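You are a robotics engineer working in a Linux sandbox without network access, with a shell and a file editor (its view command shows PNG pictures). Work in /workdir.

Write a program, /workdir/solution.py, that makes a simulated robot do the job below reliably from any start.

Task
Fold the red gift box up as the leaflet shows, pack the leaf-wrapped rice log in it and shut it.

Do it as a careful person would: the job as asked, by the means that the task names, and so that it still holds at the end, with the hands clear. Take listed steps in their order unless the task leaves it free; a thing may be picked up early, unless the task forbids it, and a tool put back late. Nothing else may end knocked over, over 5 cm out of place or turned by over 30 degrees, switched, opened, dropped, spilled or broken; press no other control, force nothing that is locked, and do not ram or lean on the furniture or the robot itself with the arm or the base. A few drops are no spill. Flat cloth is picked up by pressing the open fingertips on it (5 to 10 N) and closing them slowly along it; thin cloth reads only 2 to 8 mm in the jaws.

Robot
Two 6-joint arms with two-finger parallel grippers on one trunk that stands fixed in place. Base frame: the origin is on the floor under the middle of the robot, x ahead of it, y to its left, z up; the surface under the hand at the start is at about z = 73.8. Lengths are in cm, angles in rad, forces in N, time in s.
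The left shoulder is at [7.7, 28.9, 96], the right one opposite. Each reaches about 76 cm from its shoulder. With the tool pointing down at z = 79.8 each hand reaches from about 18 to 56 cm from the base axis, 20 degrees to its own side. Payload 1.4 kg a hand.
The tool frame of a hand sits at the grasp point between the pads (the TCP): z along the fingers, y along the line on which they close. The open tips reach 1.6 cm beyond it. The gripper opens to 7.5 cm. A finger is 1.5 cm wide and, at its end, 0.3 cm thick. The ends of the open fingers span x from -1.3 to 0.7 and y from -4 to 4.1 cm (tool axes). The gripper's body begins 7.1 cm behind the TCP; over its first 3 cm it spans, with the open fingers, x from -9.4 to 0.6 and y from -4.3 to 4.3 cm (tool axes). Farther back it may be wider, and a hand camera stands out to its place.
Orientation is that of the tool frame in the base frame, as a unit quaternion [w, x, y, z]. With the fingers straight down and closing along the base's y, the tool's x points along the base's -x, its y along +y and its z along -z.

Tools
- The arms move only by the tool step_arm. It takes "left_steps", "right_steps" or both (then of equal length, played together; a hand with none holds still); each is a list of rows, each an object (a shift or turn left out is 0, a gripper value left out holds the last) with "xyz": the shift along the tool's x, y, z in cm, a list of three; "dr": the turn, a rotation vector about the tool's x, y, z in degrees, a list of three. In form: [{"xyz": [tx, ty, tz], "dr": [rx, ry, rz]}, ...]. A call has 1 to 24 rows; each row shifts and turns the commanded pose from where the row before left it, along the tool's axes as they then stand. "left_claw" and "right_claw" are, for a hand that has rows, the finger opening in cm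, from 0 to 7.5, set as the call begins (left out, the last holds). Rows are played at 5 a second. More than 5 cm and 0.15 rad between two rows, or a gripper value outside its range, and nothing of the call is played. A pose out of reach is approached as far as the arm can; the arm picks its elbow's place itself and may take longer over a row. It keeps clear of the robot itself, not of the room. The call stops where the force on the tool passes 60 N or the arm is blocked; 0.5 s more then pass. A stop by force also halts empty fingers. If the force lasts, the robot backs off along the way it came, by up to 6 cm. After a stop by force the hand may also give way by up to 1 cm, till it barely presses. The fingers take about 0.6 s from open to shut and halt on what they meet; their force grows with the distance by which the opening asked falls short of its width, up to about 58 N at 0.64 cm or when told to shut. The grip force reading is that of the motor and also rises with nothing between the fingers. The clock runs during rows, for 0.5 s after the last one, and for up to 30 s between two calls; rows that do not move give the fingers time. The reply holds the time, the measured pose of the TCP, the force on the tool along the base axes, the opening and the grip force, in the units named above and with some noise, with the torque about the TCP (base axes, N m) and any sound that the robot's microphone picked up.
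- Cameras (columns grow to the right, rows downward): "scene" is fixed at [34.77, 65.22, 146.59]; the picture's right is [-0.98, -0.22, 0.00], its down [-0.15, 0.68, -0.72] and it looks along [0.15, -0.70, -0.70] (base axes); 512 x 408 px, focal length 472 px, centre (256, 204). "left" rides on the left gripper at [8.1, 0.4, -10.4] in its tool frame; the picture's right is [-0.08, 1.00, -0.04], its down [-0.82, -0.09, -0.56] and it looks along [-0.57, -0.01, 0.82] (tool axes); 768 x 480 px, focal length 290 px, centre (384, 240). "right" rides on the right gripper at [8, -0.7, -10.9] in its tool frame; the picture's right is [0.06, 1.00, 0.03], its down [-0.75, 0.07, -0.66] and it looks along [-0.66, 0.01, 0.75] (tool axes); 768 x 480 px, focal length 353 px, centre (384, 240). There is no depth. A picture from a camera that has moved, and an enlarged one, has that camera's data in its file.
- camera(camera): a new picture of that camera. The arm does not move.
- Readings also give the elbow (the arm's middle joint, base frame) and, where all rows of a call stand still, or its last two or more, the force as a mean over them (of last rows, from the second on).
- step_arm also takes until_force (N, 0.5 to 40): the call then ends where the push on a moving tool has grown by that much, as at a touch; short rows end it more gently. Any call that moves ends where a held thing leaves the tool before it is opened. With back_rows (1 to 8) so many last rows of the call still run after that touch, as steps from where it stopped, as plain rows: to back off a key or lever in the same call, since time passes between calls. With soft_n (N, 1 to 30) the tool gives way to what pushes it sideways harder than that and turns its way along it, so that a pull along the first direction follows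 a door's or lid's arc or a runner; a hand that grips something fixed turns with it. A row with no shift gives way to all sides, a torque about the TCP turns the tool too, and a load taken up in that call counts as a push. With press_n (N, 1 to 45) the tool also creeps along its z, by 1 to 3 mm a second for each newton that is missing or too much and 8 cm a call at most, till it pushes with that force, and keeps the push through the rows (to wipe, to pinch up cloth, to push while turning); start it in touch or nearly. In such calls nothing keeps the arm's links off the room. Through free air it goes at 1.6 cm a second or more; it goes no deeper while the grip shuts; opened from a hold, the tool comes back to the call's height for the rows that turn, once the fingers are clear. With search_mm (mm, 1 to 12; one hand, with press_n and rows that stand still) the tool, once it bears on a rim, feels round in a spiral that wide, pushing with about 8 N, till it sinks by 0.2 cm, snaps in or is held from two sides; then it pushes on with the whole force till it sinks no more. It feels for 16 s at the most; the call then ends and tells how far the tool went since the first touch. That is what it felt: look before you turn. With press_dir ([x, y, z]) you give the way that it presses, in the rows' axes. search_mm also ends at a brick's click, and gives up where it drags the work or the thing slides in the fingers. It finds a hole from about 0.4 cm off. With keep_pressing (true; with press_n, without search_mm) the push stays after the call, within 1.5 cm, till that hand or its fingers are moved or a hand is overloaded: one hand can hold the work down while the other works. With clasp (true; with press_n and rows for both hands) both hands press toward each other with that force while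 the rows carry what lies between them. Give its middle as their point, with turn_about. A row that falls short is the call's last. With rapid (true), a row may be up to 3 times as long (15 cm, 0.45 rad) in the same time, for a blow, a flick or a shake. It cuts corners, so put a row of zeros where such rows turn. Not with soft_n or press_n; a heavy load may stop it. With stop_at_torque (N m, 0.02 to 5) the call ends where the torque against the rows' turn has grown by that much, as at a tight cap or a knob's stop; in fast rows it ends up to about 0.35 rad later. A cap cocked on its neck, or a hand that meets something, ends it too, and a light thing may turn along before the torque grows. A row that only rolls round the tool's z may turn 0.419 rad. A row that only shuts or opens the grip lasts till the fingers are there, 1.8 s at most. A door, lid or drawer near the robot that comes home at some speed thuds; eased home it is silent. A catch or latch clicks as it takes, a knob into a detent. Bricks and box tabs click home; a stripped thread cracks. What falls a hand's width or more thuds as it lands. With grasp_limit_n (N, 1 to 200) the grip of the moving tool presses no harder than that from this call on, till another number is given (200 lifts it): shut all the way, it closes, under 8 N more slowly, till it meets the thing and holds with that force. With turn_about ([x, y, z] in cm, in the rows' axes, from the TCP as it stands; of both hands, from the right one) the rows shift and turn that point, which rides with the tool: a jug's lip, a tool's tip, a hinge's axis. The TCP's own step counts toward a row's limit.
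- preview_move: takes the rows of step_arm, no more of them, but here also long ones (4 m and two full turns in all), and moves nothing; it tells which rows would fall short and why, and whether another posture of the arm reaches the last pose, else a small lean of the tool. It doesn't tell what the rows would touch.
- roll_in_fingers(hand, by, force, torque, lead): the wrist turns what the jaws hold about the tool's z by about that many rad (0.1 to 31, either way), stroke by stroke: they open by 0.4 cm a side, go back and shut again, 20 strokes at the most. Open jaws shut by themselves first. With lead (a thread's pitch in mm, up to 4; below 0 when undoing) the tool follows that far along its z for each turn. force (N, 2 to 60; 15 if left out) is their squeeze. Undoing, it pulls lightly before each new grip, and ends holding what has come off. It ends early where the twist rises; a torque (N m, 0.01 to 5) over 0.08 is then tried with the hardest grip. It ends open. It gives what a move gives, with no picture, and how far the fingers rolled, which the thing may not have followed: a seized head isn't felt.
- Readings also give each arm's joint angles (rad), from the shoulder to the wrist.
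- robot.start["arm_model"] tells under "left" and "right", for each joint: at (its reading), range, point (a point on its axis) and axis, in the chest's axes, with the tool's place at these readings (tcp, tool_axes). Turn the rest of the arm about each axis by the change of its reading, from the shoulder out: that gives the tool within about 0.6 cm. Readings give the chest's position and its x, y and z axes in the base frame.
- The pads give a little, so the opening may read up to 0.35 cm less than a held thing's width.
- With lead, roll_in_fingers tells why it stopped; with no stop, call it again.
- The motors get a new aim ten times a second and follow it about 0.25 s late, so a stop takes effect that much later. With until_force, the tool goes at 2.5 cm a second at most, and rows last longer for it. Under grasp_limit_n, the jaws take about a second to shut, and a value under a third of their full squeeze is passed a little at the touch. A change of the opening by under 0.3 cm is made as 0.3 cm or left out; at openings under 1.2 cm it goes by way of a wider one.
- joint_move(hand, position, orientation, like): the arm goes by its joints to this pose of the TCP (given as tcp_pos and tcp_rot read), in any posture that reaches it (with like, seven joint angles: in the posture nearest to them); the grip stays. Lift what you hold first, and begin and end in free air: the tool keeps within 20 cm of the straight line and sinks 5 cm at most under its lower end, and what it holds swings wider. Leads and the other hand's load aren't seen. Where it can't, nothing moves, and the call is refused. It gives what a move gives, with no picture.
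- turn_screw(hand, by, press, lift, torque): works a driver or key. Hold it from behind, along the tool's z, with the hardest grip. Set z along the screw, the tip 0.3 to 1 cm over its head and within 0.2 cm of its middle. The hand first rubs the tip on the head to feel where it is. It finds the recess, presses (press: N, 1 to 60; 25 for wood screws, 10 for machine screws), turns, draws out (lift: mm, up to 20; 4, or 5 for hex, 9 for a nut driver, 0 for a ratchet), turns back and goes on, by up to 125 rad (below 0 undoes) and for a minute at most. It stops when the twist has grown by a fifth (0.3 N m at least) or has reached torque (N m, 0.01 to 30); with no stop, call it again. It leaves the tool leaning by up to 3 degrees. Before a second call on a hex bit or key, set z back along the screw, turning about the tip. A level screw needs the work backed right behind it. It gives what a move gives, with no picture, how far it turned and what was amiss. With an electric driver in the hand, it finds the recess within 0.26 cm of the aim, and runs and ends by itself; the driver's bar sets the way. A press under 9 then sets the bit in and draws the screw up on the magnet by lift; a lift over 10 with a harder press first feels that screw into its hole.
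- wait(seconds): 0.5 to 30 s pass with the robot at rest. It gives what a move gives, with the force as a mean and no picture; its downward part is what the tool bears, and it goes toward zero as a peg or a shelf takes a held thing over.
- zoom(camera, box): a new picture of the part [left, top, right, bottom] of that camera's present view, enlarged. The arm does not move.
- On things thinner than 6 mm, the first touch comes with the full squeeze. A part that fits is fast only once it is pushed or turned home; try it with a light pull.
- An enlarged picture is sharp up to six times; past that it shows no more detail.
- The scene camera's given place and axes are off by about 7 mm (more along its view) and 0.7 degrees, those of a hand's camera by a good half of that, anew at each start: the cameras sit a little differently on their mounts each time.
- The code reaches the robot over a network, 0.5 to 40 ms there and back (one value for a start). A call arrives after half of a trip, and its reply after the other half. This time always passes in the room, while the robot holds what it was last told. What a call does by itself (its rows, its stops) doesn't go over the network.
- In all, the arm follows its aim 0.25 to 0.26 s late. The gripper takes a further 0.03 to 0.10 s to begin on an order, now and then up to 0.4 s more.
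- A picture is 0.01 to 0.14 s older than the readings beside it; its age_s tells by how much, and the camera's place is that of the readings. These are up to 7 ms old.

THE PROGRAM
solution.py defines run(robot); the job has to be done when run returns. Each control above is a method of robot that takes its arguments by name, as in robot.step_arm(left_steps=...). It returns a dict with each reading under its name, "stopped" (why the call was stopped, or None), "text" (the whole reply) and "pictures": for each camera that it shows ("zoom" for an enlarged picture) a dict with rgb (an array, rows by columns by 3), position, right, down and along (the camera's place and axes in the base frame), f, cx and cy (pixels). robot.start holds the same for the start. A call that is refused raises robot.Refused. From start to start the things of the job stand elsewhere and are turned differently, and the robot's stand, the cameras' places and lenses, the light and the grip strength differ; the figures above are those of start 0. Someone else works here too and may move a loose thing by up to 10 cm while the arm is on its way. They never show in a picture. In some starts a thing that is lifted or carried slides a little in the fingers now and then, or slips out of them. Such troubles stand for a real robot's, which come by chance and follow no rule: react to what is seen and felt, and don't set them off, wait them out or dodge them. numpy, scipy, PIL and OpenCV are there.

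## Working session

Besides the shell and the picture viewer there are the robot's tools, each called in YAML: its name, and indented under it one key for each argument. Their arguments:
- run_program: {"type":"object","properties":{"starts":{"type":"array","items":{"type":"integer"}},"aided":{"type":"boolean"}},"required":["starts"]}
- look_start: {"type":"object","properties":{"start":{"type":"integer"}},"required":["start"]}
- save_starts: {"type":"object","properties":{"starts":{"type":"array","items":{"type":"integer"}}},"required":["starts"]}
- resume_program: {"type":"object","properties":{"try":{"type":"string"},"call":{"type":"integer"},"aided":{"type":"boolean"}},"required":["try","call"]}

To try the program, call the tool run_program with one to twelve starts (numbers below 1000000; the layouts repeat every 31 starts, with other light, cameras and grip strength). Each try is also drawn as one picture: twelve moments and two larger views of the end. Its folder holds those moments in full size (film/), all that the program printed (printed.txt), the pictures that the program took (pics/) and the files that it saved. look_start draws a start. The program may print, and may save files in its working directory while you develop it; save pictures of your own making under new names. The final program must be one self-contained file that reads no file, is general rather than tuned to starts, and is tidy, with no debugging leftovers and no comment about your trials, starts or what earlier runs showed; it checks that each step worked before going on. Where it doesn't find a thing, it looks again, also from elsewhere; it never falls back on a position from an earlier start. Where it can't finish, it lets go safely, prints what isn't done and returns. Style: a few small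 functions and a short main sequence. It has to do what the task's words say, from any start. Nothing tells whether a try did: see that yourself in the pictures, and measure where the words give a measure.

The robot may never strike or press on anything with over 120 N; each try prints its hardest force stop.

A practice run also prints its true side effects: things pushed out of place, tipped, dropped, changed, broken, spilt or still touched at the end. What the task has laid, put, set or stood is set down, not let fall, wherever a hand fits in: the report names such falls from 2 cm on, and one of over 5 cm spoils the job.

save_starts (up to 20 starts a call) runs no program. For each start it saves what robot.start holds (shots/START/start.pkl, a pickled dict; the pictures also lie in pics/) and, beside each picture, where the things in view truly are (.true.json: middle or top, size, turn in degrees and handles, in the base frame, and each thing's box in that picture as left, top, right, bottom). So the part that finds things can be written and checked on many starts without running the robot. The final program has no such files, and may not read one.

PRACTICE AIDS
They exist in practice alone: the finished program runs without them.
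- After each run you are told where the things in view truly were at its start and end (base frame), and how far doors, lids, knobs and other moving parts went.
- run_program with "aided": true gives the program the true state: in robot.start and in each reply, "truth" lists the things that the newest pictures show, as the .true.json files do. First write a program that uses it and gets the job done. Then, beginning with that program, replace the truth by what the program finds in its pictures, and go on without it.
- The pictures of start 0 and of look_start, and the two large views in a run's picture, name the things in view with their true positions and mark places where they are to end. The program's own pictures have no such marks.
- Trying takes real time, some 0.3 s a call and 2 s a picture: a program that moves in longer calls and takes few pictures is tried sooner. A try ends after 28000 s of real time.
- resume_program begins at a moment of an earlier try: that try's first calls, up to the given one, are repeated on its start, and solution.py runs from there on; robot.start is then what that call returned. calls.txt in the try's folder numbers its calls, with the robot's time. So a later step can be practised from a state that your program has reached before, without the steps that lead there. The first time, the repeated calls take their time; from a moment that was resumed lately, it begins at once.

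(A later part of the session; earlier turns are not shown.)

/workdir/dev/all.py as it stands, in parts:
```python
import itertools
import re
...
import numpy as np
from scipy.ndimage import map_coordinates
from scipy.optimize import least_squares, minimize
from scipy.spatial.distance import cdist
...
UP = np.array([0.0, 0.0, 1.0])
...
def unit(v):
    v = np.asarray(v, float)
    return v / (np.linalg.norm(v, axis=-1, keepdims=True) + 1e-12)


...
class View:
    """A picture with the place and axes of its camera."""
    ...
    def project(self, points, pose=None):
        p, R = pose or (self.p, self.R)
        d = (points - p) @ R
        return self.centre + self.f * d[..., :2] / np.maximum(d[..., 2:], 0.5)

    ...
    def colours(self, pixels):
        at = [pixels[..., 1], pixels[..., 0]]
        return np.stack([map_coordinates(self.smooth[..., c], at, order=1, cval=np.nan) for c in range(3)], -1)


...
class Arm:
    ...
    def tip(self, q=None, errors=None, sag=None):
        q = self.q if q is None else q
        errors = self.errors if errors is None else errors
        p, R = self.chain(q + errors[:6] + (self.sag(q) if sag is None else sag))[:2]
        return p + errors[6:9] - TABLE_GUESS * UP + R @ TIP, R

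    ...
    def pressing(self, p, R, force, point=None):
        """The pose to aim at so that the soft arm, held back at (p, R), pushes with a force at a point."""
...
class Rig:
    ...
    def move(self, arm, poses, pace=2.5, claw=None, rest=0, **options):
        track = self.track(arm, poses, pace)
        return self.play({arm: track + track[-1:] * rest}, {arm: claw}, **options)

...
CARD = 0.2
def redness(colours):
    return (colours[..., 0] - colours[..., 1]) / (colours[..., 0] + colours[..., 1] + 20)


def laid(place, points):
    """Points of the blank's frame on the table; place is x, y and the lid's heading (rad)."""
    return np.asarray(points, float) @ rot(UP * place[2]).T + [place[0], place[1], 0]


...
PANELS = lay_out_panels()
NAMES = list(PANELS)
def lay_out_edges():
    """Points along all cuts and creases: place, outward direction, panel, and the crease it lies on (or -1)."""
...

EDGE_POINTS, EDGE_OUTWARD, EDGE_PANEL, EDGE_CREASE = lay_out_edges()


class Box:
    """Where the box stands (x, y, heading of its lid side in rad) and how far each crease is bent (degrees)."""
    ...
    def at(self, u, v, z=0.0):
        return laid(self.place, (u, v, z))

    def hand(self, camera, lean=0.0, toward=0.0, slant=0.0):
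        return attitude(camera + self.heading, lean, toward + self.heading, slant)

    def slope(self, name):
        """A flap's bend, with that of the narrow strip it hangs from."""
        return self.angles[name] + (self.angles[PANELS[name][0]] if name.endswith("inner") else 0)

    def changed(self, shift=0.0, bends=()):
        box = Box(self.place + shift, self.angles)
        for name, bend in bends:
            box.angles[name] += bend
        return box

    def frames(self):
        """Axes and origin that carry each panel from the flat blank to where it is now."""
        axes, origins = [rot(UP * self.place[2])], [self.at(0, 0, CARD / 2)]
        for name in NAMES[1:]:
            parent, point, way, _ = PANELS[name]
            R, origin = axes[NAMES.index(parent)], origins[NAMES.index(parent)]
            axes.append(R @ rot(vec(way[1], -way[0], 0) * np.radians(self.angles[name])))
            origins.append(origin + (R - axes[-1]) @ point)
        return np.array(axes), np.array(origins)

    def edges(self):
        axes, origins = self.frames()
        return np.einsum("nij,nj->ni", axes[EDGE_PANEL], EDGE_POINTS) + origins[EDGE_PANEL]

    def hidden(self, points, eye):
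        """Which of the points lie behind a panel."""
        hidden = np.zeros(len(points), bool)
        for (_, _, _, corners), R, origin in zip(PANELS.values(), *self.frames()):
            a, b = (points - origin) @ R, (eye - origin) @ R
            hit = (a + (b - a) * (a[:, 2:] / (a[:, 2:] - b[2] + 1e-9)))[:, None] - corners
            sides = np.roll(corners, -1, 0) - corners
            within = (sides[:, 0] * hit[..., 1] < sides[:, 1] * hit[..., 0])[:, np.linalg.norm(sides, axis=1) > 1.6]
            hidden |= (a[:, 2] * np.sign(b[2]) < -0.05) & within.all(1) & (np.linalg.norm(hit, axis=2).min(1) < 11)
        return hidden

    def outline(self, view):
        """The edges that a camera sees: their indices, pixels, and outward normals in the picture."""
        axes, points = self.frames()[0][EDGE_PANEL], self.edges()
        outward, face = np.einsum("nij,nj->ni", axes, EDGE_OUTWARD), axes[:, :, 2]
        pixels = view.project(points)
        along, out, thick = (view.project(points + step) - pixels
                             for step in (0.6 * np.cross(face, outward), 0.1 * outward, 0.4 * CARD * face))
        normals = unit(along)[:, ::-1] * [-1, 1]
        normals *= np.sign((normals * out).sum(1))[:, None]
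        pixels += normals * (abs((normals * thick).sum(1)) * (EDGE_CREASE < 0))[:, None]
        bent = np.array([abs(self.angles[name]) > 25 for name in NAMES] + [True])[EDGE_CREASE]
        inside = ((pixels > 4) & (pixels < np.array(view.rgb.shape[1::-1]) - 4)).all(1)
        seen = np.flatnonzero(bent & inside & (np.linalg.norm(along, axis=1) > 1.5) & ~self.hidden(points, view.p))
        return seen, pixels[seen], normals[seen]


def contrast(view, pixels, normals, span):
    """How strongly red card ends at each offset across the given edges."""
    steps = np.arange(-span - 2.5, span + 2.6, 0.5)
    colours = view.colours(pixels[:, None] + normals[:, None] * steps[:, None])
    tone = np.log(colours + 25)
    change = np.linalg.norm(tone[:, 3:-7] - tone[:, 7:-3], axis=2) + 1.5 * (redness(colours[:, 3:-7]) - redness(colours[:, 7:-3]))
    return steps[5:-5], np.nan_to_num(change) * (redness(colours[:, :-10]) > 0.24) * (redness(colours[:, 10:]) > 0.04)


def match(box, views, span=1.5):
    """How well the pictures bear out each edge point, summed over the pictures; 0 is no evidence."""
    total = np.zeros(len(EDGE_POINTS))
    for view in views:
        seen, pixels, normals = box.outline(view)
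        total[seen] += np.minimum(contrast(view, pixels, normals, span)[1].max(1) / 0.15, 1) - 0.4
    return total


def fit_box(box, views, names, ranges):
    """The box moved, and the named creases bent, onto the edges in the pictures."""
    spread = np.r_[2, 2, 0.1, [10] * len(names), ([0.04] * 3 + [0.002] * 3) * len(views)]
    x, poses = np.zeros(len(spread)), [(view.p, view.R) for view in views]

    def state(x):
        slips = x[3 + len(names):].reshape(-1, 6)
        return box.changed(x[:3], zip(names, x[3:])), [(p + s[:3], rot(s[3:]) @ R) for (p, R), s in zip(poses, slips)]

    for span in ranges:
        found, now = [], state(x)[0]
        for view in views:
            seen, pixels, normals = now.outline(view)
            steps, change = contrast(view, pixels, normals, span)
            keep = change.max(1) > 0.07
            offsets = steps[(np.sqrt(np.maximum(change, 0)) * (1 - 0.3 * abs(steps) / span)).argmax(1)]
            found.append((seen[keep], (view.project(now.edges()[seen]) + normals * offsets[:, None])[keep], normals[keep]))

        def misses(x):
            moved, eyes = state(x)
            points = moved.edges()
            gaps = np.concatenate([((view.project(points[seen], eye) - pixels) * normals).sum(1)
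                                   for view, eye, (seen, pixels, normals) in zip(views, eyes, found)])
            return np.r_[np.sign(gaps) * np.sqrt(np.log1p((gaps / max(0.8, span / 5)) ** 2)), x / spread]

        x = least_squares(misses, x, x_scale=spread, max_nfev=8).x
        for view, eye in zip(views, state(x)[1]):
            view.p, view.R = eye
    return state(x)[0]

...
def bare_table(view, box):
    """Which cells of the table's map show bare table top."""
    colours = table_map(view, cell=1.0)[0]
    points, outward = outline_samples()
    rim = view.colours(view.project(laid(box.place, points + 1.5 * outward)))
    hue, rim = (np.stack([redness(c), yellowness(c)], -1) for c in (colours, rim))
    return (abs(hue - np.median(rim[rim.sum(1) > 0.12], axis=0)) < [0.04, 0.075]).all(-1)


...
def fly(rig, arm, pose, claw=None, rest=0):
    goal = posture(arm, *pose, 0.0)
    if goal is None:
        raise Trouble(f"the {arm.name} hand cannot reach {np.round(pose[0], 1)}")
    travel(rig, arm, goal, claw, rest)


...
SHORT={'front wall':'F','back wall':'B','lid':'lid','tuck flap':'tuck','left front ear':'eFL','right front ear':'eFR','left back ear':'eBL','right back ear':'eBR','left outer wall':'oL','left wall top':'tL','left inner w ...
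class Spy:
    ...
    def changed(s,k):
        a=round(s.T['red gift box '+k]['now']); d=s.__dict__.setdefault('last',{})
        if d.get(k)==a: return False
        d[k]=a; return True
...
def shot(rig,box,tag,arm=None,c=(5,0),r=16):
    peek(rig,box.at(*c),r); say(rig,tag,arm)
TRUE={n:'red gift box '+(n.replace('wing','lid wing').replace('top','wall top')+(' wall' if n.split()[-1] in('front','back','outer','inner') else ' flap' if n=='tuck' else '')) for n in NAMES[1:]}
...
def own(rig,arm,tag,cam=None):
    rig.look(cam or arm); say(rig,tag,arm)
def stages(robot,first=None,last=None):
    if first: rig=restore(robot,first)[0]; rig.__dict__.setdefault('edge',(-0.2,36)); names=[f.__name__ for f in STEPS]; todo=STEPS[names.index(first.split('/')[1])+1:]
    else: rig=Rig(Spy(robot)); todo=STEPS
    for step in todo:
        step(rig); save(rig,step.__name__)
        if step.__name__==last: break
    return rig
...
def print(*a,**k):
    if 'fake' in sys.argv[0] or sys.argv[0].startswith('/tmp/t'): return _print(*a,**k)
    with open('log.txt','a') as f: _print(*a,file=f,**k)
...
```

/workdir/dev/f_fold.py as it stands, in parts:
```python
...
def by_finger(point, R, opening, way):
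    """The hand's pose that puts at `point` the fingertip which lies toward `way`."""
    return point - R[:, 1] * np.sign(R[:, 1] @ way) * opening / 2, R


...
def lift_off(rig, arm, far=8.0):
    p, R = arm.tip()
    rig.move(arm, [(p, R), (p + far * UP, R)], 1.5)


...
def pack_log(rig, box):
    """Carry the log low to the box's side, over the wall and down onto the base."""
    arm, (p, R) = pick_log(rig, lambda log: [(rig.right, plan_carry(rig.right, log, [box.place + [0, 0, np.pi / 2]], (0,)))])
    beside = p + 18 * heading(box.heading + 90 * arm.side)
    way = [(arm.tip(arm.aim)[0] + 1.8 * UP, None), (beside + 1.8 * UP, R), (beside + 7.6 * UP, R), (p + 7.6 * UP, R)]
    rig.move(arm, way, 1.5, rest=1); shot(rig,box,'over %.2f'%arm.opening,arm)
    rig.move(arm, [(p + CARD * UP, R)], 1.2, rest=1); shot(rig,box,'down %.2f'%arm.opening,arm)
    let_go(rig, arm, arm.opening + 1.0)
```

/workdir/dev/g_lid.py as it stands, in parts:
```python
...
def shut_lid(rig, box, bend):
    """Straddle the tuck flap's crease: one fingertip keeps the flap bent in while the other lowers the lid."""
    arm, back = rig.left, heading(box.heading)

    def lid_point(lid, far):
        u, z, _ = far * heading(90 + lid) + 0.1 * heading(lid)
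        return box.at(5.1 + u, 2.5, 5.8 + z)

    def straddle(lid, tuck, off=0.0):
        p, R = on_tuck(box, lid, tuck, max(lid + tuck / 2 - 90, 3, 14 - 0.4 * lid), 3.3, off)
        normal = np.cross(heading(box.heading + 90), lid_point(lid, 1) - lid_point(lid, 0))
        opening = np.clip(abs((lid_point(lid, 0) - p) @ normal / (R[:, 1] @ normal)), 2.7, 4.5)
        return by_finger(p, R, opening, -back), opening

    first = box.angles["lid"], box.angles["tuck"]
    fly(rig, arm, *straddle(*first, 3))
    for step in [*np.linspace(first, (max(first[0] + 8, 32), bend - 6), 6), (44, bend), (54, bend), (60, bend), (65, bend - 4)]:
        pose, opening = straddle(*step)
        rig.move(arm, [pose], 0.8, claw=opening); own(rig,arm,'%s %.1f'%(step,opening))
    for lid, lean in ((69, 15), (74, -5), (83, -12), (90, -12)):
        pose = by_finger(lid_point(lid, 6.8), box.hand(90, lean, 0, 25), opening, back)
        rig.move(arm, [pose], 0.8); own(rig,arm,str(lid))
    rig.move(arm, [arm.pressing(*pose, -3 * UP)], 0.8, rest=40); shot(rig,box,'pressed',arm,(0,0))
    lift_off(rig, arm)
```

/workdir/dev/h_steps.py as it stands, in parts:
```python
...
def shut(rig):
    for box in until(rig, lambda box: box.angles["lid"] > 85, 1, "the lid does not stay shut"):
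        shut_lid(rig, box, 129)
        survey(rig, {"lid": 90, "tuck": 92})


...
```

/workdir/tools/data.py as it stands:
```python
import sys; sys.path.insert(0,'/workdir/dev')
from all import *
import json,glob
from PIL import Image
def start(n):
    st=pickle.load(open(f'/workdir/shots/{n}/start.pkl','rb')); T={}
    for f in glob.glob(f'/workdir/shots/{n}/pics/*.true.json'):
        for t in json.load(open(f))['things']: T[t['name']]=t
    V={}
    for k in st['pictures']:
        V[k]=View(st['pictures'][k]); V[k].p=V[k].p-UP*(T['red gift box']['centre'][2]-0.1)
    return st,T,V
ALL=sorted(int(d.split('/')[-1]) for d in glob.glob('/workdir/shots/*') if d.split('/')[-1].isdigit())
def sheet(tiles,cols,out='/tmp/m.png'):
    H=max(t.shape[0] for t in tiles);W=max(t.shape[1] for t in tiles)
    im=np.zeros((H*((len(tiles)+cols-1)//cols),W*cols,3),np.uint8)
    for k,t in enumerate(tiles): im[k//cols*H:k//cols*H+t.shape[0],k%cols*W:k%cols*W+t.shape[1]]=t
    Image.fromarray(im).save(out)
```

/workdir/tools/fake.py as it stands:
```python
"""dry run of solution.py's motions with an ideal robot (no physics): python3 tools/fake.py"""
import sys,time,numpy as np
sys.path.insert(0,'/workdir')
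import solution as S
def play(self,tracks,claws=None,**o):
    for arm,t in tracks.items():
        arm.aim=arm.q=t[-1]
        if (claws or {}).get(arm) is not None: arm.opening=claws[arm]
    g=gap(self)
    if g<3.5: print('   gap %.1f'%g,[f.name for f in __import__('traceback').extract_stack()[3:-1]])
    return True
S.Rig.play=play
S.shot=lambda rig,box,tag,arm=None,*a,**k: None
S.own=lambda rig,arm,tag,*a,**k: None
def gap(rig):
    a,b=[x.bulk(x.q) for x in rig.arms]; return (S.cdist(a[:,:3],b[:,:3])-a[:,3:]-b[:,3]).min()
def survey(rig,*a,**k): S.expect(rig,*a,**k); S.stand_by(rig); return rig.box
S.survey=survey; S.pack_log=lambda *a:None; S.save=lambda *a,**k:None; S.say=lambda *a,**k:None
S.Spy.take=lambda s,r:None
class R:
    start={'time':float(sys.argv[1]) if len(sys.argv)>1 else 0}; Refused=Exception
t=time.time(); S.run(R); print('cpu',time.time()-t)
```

View /tmp/m.png

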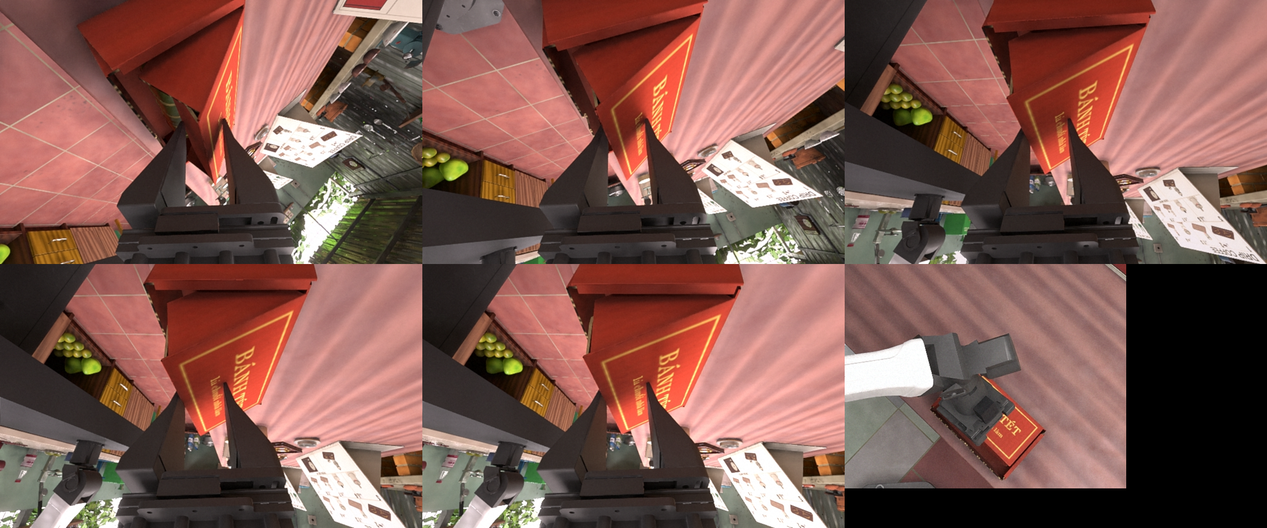

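```bash
cd /workdir && tail -17 runs/080_start7/log.txt | cut -c1-140 | sed 's/box.*t0//'
```

```text
#571 [-8.7 54.4] 2.9 tip [48.34  4.9  18.63] aim [48.46  4.81 18.65] F [ 4. -1. -0.]  
#573 [-0.56 68.12] 3.1 tip [46.51  4.98 17.9 ] aim [46.    5.01 17.44] F [2. 1. 1.]  tuck=62
#575 [ 7.58 81.84] 3.3 tip [45.06  4.98 16.57] aim [44.64  4.91 15.89] F [ 2. -1.  1.]  lid=8 tuck=79
#577 [15.72 95.56] 3.4 tip [43.52  4.98 15.19] aim [43.29  5.11 13.98] F [0. 2. 6.]  lid=17 tuck=87
#579 [ 23.86 109.28] 3.4 tip [42.71  5.04 13.63] aim [43.04  4.97 12.73] F [-2.  1.  3.]  lid=26 tuck=101
#581 [ 32. 123.] 3.3 tip [42.41  4.81 12.2 ] aim [42.55  4.96 10.95] F [-9.  3.  1.]  lid=28 tuck=118
#583 (44, 129) 3.1 tip [41.75  4.82 10.96] aim [41.7   4.87 10.3 ] F [ 4. -2.  2.]  lid=38 tuck=130
#585 (54, 129) 3.1 tip [41.22  4.8   9.95] aim [41.05  4.9   9.22] F [ 3. -0.  2.]  lid=46 tuck=132
#587 (60, 129) 3.1 tip [40.88  4.83  8.98] aim [40.61  5.02  7.99] F [-2.  0.  4.]  lid=54 tuck=134
#589 (65, 125) 3.3 tip [40.7   4.77  8.43] aim [40.25  5.06  7.25] F [-0.  1.  3.]  lid=57 tuck=131
#591 69 tip [40.56  4.84  8.8 ] aim [40.04  5.08  7.79] F [-5.  3.  2.]  lid=59 tuck=124
#593 74 tip [40.69  4.84  9.53] aim [39.82  5.1   7.85] F [-6.  4.  3.]  lid=56 tuck=120
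#595 83 tip [40.83  4.82  9.87] aim [39.61  5.09  7.01] F [ 1. -0.  9.]  lid=54 tuck=117
#597 90 tip [40.55  4.64  9.43] aim [39.06  4.83  5.72] F [ 4.  3. 13.]  B=90 lid=60 tuck=113 iR=95
#600 pressed tip [40.99  4.69  8.87] aim [39.05  5.54  4.81] F [-2.  2. 13.]  B=82 lid=71 tuck=111
#605 survey [42.51  2.48] -0.2  B=83? lid=43? tuck=75
TROUBLE the lid does not stay shut [('run', 1540), ('stages', 1520), ('shut', 1425), ('until', 1283)]
```

```bash
cd /workdir && python3 - <<'E'
s=open('dev/g_lid.py').read()
a=s.index('    first = box.angles["lid"], box.angles["tuck"]')
s=s[:a]+'''    first, lead = (box.angles["lid"], box.angles["tuck"]), np.zeros(3)
    steps = [straddle(*step) for step in (*np.linspace(first, (np.clip(first[0] + 6, 32, 50), bend - 10), 5), (54, bend), (68, bend))]
    steps += [(by_finger(lid_point(lid, 6.7), box.hand(90, lean, 0, 25), opening, back), opening)
              for lid, lean, opening in ((71, 25, 3.8), (75, 10, 4.4), (82, -5, 4.9), (90, -12, 4.9))]
    fly(rig, arm, *straddle(*first, 3))
    for (p, R), opening in steps:
        rig.move(arm, [(p + lead, R)], 0.8, claw=opening); own(rig,arm,'%s %.1f'%(p-arm.tip()[0],opening))
        lead = np.clip(lead + 0.6 * (p - arm.tip()[0]), -1.2, 1.2)
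    rig.move(arm, [arm.pressing(p, R, -4 * UP)], 0.8, rest=40); shot(rig,box,'pressed',arm,(0,0))
    lift_off(rig, arm)
'''
open('dev/g_lid.py','w').write(s)
s=open('dev/h_steps.py').read()
s=s.replace('> 85, 1, "the lid','> 85, 3, "the lid').replace("shut_lid(rig, box, 129)","shut_lid(rig, box, 123)")
open('dev/h_steps.py','w').write(s)
s=open('dev/f_fold.py').read()
s=s.replace("[box.place + [0, 0, np.pi / 2]], (0,))","[np.r_[box.at(0.6, 0)[:2], box.place[2] + np.pi / 2]], (0,))")
open('dev/f_fold.py','w').write(s)
E
cat > /tmp/main.py <<'E'
@guarded
def run(robot): stages(robot)
E
cat > /tmp/main2.py <<'E'
@guarded
def run(robot): stages(robot,'075_start7/lay_ready')
E
./mk.sh < /tmp/main2.py; python3 tools/fake.py 2>&1 | grep -v pry.*F1 | uniq -c| cut -c1-150; ./mk.sh < /tmp/main.py; ls runs/*/sv*.pkl | wc -l; ls runs/*/sv*.pkl | cut -d/ -f2 | uniq -c | tr '\n' ' '; mkdir -p bak/080; cp dev/*.py bak/080
```

```text
      1    gap 2.3 ['stages', 'raise_back', 'bend_back_wall', 'move']
      1 cpu 1.5346043109893799
139
      1 029_start0       5 031_start0       2 033_start0       1 034_start0       2 035_start0       1 037_start0       2 038_start0       3 039_start0       2 040_start0       1 041_start0       1 042_start0       2 043_start0       1 044_start0       5 045_start0       1 047_start0       1 048_start0       1 049_start0       1 050_start0       1 051_start0       1 052_start0       2 053_start0       2 054_start0       2 055_start0       2 056_start0       2 057_start0       1 058_start0       4 059_start0       1 060_start0       1 061_start0       7 062_start0       7 062_start21      11 062_start9       1 071_start7      11 075_start7       1 076_start7      19 077_start7      13 078_start7       5 079_start7      12 080_start7 
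```

```bash
cd /workdir && cat > /tmp/t3.py <<'E'
import sys; sys.path.insert(0,'/workdir/tools')
from data import *
tiles=[];o=[]
for n in ALL:
    st,T,V=start(n); v=V['scene']; o.append('%d:%s'%(n,v.p.round().astype(int)))
    if n<31:
        c=v.project(np.array(T['red gift box']['centre'])*[1,1,0]).astype(int); r=int(32*v.f/np.linalg.norm(v.p-[45,5,0]))
        im=np.pad(v.rgb,((r,r),(r,r),(0,0)))[c[1]:c[1]+2*r,c[0]:c[0]+2*r]; tiles.append(cv2.resize(im,(170,170),interpolation=cv2.INTER_AREA))
print(' '.join(o)); sheet(tiles,8)
E
python3 /tmp/t3.py | sed 's/  */ /g'
```

```text
0:[35 65 73] 1:[ 28 1 106] 2:[ 35 -22 105] 3:[ 21 -1 108] 4:[ 9 -9 97] 5:[ 32 -24 103] 6:[ 29 -10 95] 7:[ 37 -7 109] 8:[ 18 -2 105] 9:[ 19 -14 101] 10:[18 66 68] 11:[ 25 -14 102] 12:[ 2 109 132] 13:[ 31 -27 103] 14:[ 29 22 101] 15:[ 29 -14 113] 16:[ 21 -1 113] 17:[ 18 -34 100] 18:[44 55 78] 19:[ 32 -30 104] 20:[-20 -56 117] 21:[ 20 -17 113] 22:[29 67 66] 23:[ 16 -14 102] 24:[ 10 17 142] 25:[ 28 -37 105] 26:[ 13 0 104] 27:[ 36 4 110] 28:[ 32 -21 105] 29:[27 0 99] 30:[ 22 -11 106] 31:[ 26 -69 84] 38:[ 19 7 112] 52:[ 38 -18 106] 62:[ 27 -24 109] 69:[ 35 -19 107] 83:[ 34 -30 105] 93:[27 60 75] 1000:[ 13 -34 102] 5000:[ 25 -13 103] 77777:[ 31 -5 101]
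```

View /tmp/m.png

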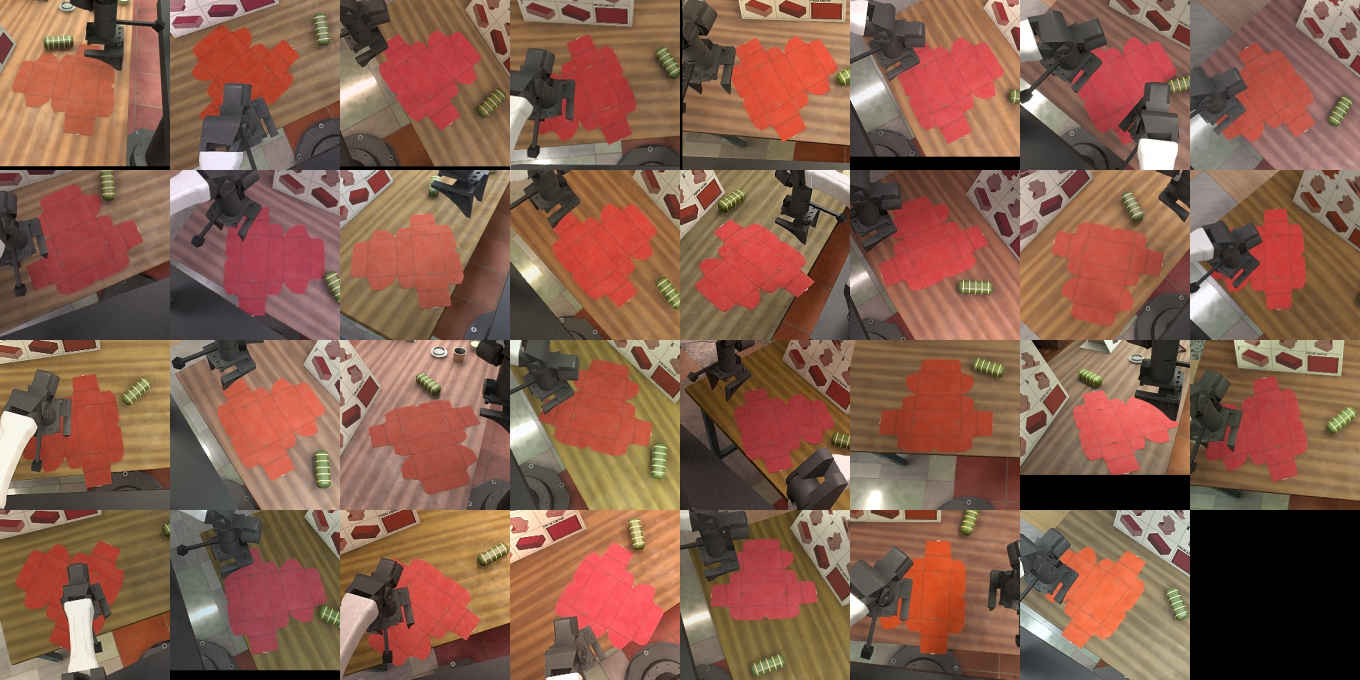

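```bash
cd /workdir && python3 - <<'E'
s=open('dev/a_core.py').read()
s=s.replace('''        at = [pixels[..., 1], pixels[..., 0]]
        return np.stack([map_coordinates(self.smooth[..., c], at, order=1, cval=np.nan) for c in range(3)], -1)
''','''        """The colours at a grid of pixels; not a number outside the picture."""
        if not len(pixels):
            return np.zeros(pixels.shape[:2] + (3,))
        return cv2.remap(self.smooth, np.float32(pixels), None, cv2.INTER_LINEAR, borderValue=(np.nan,) * 3)
''').replace("from scipy.ndimage import map_coordinates\n","")
open('dev/a_core.py','w').write(s)
s=open('dev/d_things.py').read()
s=s.replace("rim = view.colours(view.project(laid(box.place, points + 1.5 * outward)))","rim = view.colours(view.project(laid(box.place, [points + 1.5 * outward])))[0]")
open('dev/d_things.py','w').write(s)
s=open('dev/c_box.py').read()
a=s.index('    def hidden'); b=s.index('def contrast')
s=s[:a]+'''    def hidden(self, points, eye):
        """Which of the points lie behind a panel."""
        axes, origins = self.frames
        a, b = (points - origins[:, None]) @ axes, (eye - origins[:, None]) @ axes
        hit = a + (b - a) * (a[..., 2:] / (a[..., 2:] - b[..., 2:] + 1e-9))
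        return ((a[..., 2] * np.sign(b[..., 2]) < -0.05) & ((hit + UP) @ PANEL_SIDES < 0).all(2)).any(0)

    def outline(self, view):
        """The edges that a camera sees: their indices, pixels, and outward normals in the picture."""
        axes, points = self.frames[0][EDGE_PANEL], self.edges()
        outward, face = np.einsum("nij,nj->ni", axes, EDGE_OUTWARD), axes[:, :, 2]
        pixels = view.project(points)
        along, out, thick = (view.project(points + step) - pixels
                             for step in (0.6 * np.cross(face, outward), 0.1 * outward, 0.4 * CARD * face))
        normals = unit(along)[:, ::-1] * [-1, 1]
        normals *= np.sign((normals * out).sum(1))[:, None]
        pixels += normals * (abs((normals * thick).sum(1)) * (EDGE_CREASE < 0))[:, None]
        bent = np.array([abs(self.angles[name]) > 25 for name in NAMES] + [True])[EDGE_CREASE]
        inside = ((pixels > 4) & (pixels < np.array(view.rgb.shape[1::-1]) - 4)).all(1)
        seen = np.flatnonzero(bent & inside & (np.linalg.norm(along, axis=1) > 1.5))
        seen = seen[~self.hidden(points[seen], view.p)]
        return seen, pixels[seen], normals[seen]

    def silhouette(self, view):
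        mask = np.zeros(view.rgb.shape[:2], np.uint8)
        for (_, _, _, corners), R, origin in zip(PANELS.values(), *self.frames):
            cv2.fillConvexPoly(mask, np.int32(16 * view.project(corners @ R.T + origin)), 1, shift=4)
        return mask


'''+s[b:]
s=s.replace('''    def frames(self):''','''    @functools.cached_property
    def frames(self):''').replace("self.frames()","self.frames")
s=s.replace('''EDGE_POINTS, EDGE_OUTWARD, EDGE_PANEL, EDGE_CREASE = lay_out_edges()
''','''def long_sides(corners):
    """Six lines that bound a panel, as columns that give a negative product with (u, v, 1) inside it."""
    outward = np.cross(UP, np.roll(corners, -1, 0) - corners)
    lines = outward - (outward * corners).sum(1)[:, None] * UP
    return lines[np.resize(np.argsort(-np.linalg.norm(outward, axis=1))[:(np.linalg.norm(outward, axis=1) > 1.3).sum()], 6)].T


EDGE_POINTS, EDGE_OUTWARD, EDGE_PANEL, EDGE_CREASE = lay_out_edges()
PANEL_SIDES = np.array([long_sides(corners) for _, _, _, corners in PANELS.values()])
''')
a=s.index('def match'); b=s.index('def fit_box')
s=s[:a]+'''def card_map(view, box):
    """For each pixel near the box, its area (cm2): positive where it looks like card, negative elsewhere."""
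    red, scale = redness(view.smooth), view.f / np.linalg.norm(view.p - box.at(0, 0))
    coloured = np.ptp(view.smooth, axis=-1) / (view.smooth.max(-1) + 10) > 0.17
    near = coloured & (cv2.distanceTransform(1 - box.silhouette(view), cv2.DIST_L2, 3) < 9 * scale)
    table, card = np.percentile(np.r_[red[near], 0.1, 0.4], [25, 90])
    evidence = np.clip((red - 0.5 * table - 0.5 * card) * 5 / (card - table + 1e-3), -1, 1)
    return np.float32(np.where(coloured, evidence, -0.2) / scale ** 2)


def match(box, views):
    """How well the pictures bear out the box's edges and its silhouette."""
    total = 0.0
    for view in views:
        _, pixels, normals = box.outline(view)
        clear = redness(view.colours(pixels[:, None])[:, 0]) > 0.04
        total += (np.clip(contrast(view, pixels, normals, 1.5)[1].max(1) / 0.15, 0, 1) - 0.1 - 0.35 * clear).sum()
        total += AREA * np.vdot(view.card, box.silhouette(view).astype(np.float32))
    return total

AREA=1.0
def find_box(box, views, names):
    """The box as the pictures show it, sought round an expected one whose named creases may be at any angle."""
    def best(boxes):
        return max(boxes, key=lambda other: match(other, views))

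    def bend(box, name, span, step):
        low, high = (-50 if name == "lid" else -12), (100 if name in ("front", "back", "lid") or "outer" in name else 118)
        turns = [turn for turn in sorted(np.arange(-span, span + 1, step), key=abs) if not turn or low < box.angles[name] + turn < high]
        return best(box.changed(0, [(name, turn)]) for turn in turns)

    def slide(box, step, count):
        for way in np.diag([step, step, 0.06 * step]):
            box = best(box.changed(way * i) for i in range(-count, count + 1))
        return box

    for view in views:
        view.card = card_map(view, box)
    for step, count, ranges in ((2, 6, ()), (0.7, 4, (10, 6, 3)), (0.25, 2, (4, 2.5))):
        box = slide(box, step, count)
        for name in NAMES:
            if name in names or name in ("front", "back", "lid", "tuck"):
                box = bend(box, name, 120 if name in names else 24, 8 if step > 1 else 4)
        box = fit_box(box, views, [name for name in NAMES[1:] if "top" not in name], ranges)
    return box


'''+s[b:]
open('dev/c_box.py','w').write(s)
s=open('dev/a_core.py').read()
s=s.replace("import itertools","import functools\nimport itertools")
open('dev/a_core.py','w').write(s)
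E
./mk.sh < /tmp/main.py
cat > tools/ev.py <<'E'
import os; os.environ['OMP_NUM_THREADS']=os.environ['OPENBLAS_NUM_THREADS']='1'
import sys; sys.path.insert(0,'/workdir/tools'); A=sys.argv[1:]; sys.argv=['/tmp/t']
from data import *
import all as S
cv2.setNumThreads(1)
AB={n:SHORT[TRUE[n][13:]] for n in NAMES[1:]}
def load(f):
    d=pickle.load(open(f,'rb')); V=[]
    for rgb,fo,c,p,R in d[0]:
        v=View(dict(rgb=rgb,f=fo,cx=c[0]+.5,cy=c[1]+.5,position=p,right=R[:,0],down=R[:,1],along=R[:,2])); V.append(v)
    exp,true=Box(d[1],d[2]),Box(d[3],d[4])
    names=d[6] if len(d)>6 else [n for n in NAMES if abs(exp.angles[n]-true.angles[n])>12]
    return V,exp,true,d[5],names
def one(f):
    V,exp,true,fresh,names=load(f); t=time.process_time()
    box=find_box(exp,V,names); t=time.process_time()-t; m=match(box,V)
    V2=load(f)[0]; ref=fit_box(true,V2,[],(8,5,3))
    for a,b in zip(V,V2): b.card=a.card
    e=(box.place-ref.place); e[2]=np.degrees((e[2]+np.pi)%(2*np.pi)-np.pi)
    bad=' '.join('%s%s %.0f>%.0f'%(AB[n],'' if n in fresh else '?',true.slope(n),box.slope(n)) for n in NAMES[1:] if 'top' not in n and abs(box.slope(n)-true.slope(n))>(3 if n in fresh else 6))
    return f,t,m,match(ref,V2),e,bad
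if __name__=='__main__':
    import multiprocessing as mp
    F=sorted((f for a in A for f in glob.glob('/workdir/runs/%s*/sv*.pkl'%a)),key=lambda f:(f[:f.rindex('/')],int(f[f.rindex('sv')+2:-4]))); T=[];M=[]
    for f,t,m,mt,e,bad in mp.Pool(2).imap(one,F):
        T.append(t);M.append(m)
        if bad or abs(e/[1,1,3]).max()>0.25: print(f[14:-4],'%.0f/%.0f'%(m,mt),e.round(1),bad,flush=True)
    print(len(F),'samples, cpu',np.mean(T),'match',np.percentile(M,[0,10,50,100]))
E
time python3 tools/ev.py 062 077 078 080
```

```text
062_start0/sv164 2545/2547 [ 0.   0.1 -0. ] F 0>-3 B -0>-3 lid 0>3 eFL 0>-4 oL 0>-4 iL -0>6
062_start0/sv177 2657/2661 [ 0.   0.1 -0. ] B 0>-3 lid 0>3 oL 0>-4 iL -0>6
062_start21/sv173 2804/2801 [-0.  0.  0.] eBL 0>3
062_start21/sv199 2651/2647 [0.  0.1 0.1] F 77>81 wL 0>3
062_start21/sv212 2659/2661 [0.  0.1 0. ] eBL 0>4
062_start21/sv225 2643/2639 [0.  0.1 0. ] eBL 0>3
062_start9/sv180 2635/2643 [0. 0. 0.] eFL 0>-3
062_start9/sv258 2602/2608 [-0.   0.   0.1] lid 0>3 eFL 0>-3
062_start9/sv284 2593/2598 [0. 0. 0.] eFL 0>-3
062_start9/sv297 2581/2586 [0.  0.1 0.1] eFL 0>-3
077_start7/sv174 2638/2634 [0.  0.1 0.1] F 82>87
077_start7/sv190 2677/2668 [-0.   0.1  0. ] F 82>87
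077_start7/sv206 2674/2674 [-0.   0.1  0. ] F 82>85
077_start7/sv222 2570/2545 [-0.   0.1  0. ] F 82>85 wL 0>-3
077_start7/sv234 2536/2517 [-0.   0.1  0. ] wL 0>-3
077_start7/sv246 2543/2513 [-0.   0.1  0.1] F 82>85
077_start7/sv258 2539/2513 [-0.   0.1  0.1] F 81>85 tuck 12>15
077_start7/sv269 2531/2503 [-0.  0.  0.] F 81>85 wL 0>-6
077_start7/sv308 1772/1726 [-0.   0.2 -0.1] F 81>85 tuck 12>16 iR? 0>-7
077_start7/sv318 1756/1750 [-0.   0.   0.1] iL -0>-6 iR 0>-4
077_start7/sv330 1796/1785 [-0.   0.1  0.1] iL 9>5 iR 0>-5
077_start7/sv342 1887/1881 [-0.   0.1 -0. ] iR 2>-3
077_start7/sv385 2182/2174 [-0.   0.1  0.1] iL 10>6
077_start7/sv398 2190/2183 [-0.   0.   0.1] iL 10>6
078_start7/sv174 2639/2635 [-0.   0.1  0.1] F 82>87
078_start7/sv187 2620/2613 [-0.  0.  0.] F 85>89
078_start7/sv200 2593/2560 [0.  0.1 0.1] eFL -8>-2
078_start7/sv212 2598/2573 [0.  0.1 0.1] eFL -8>-3
078_start7/sv224 2624/2597 [0.  0.1 0.1] eFL -8>-3
078_start7/sv236 2592/2561 [0.  0.1 0.2] eFL -8>-3
078_start7/sv247 2558/2527 [-0.   0.1  0.1] F 87>90 eFL -8>-3
078_start7/sv286 1500/1475 [0.1 0.1 0. ] F 86>90
078_start7/sv296 1688/1687 [-0.  0.  0.] iL -0>-4 iR 0>-5
078_start7/sv308 1721/1718 [-0.  0.  0.] iR 0>-4
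078_start7/sv320 1767/1762 [-0.   0.1  0. ] iR 0>-5
078_start7/sv332 1973/1968 [-0.1  0.1  0. ] iR 9>6
080_start7/sv432 1071/1066 [0.  0.  0.1] F 88>91 eBL 90>85 eBR 88>95
080_start7/sv442 1107/1088 [ 0.1  0.1 -0.1] F 87>90 eFL 89>96 eBL 90>81 eFR 96>100
080_start7/sv483 1301/1249 [-0.  0. -0.] eFL 90>96 eFR 89>96 oR 90>95 iR 179>185
080_start7/sv489 1520/1488 [0.  0.  0.1] eFL 89>86 eFR 89>96 eBR? 89>97 oR 90>95
080_start7/sv506 1043/1016 [-0.   0.1 -0.1] eFL 89>94 eFR 89>97 eBR 89>97 oR 90>95 iR 179>172
080_start7/sv522 866/845 [ 0.   0.1 -0.2] tuck 54>60 eFL 89>81 eFR 89>96 eBR? 90>97 oR 90>96
080_start7/sv545 776/765 [-0.  0.  0.] tuck 54>59 eFL 89>97 eFR 89>95 eBR? 90>101 oR 90>95
080_start7/sv568 827/798 [-0.1  0.1 -0.2] tuck 54>60 eFL 89>82 eFR 89>96 eBR? 90>98 oR 90>95 wR 95>99
080_start7/sv605 726/711 [0.2 0.1 0.2] eFL 89>102 eBL 90>81 iL 179>188 eFR 89>97 eBR? 90>106 oR 90>96 iR 179>175
69 samples, cpu 1.6643566004492754 match [ 725.84 1262.49 2544.78 2839.27]
real	1m7.252s
user	2m9.231s
sys	0m0.683s
```

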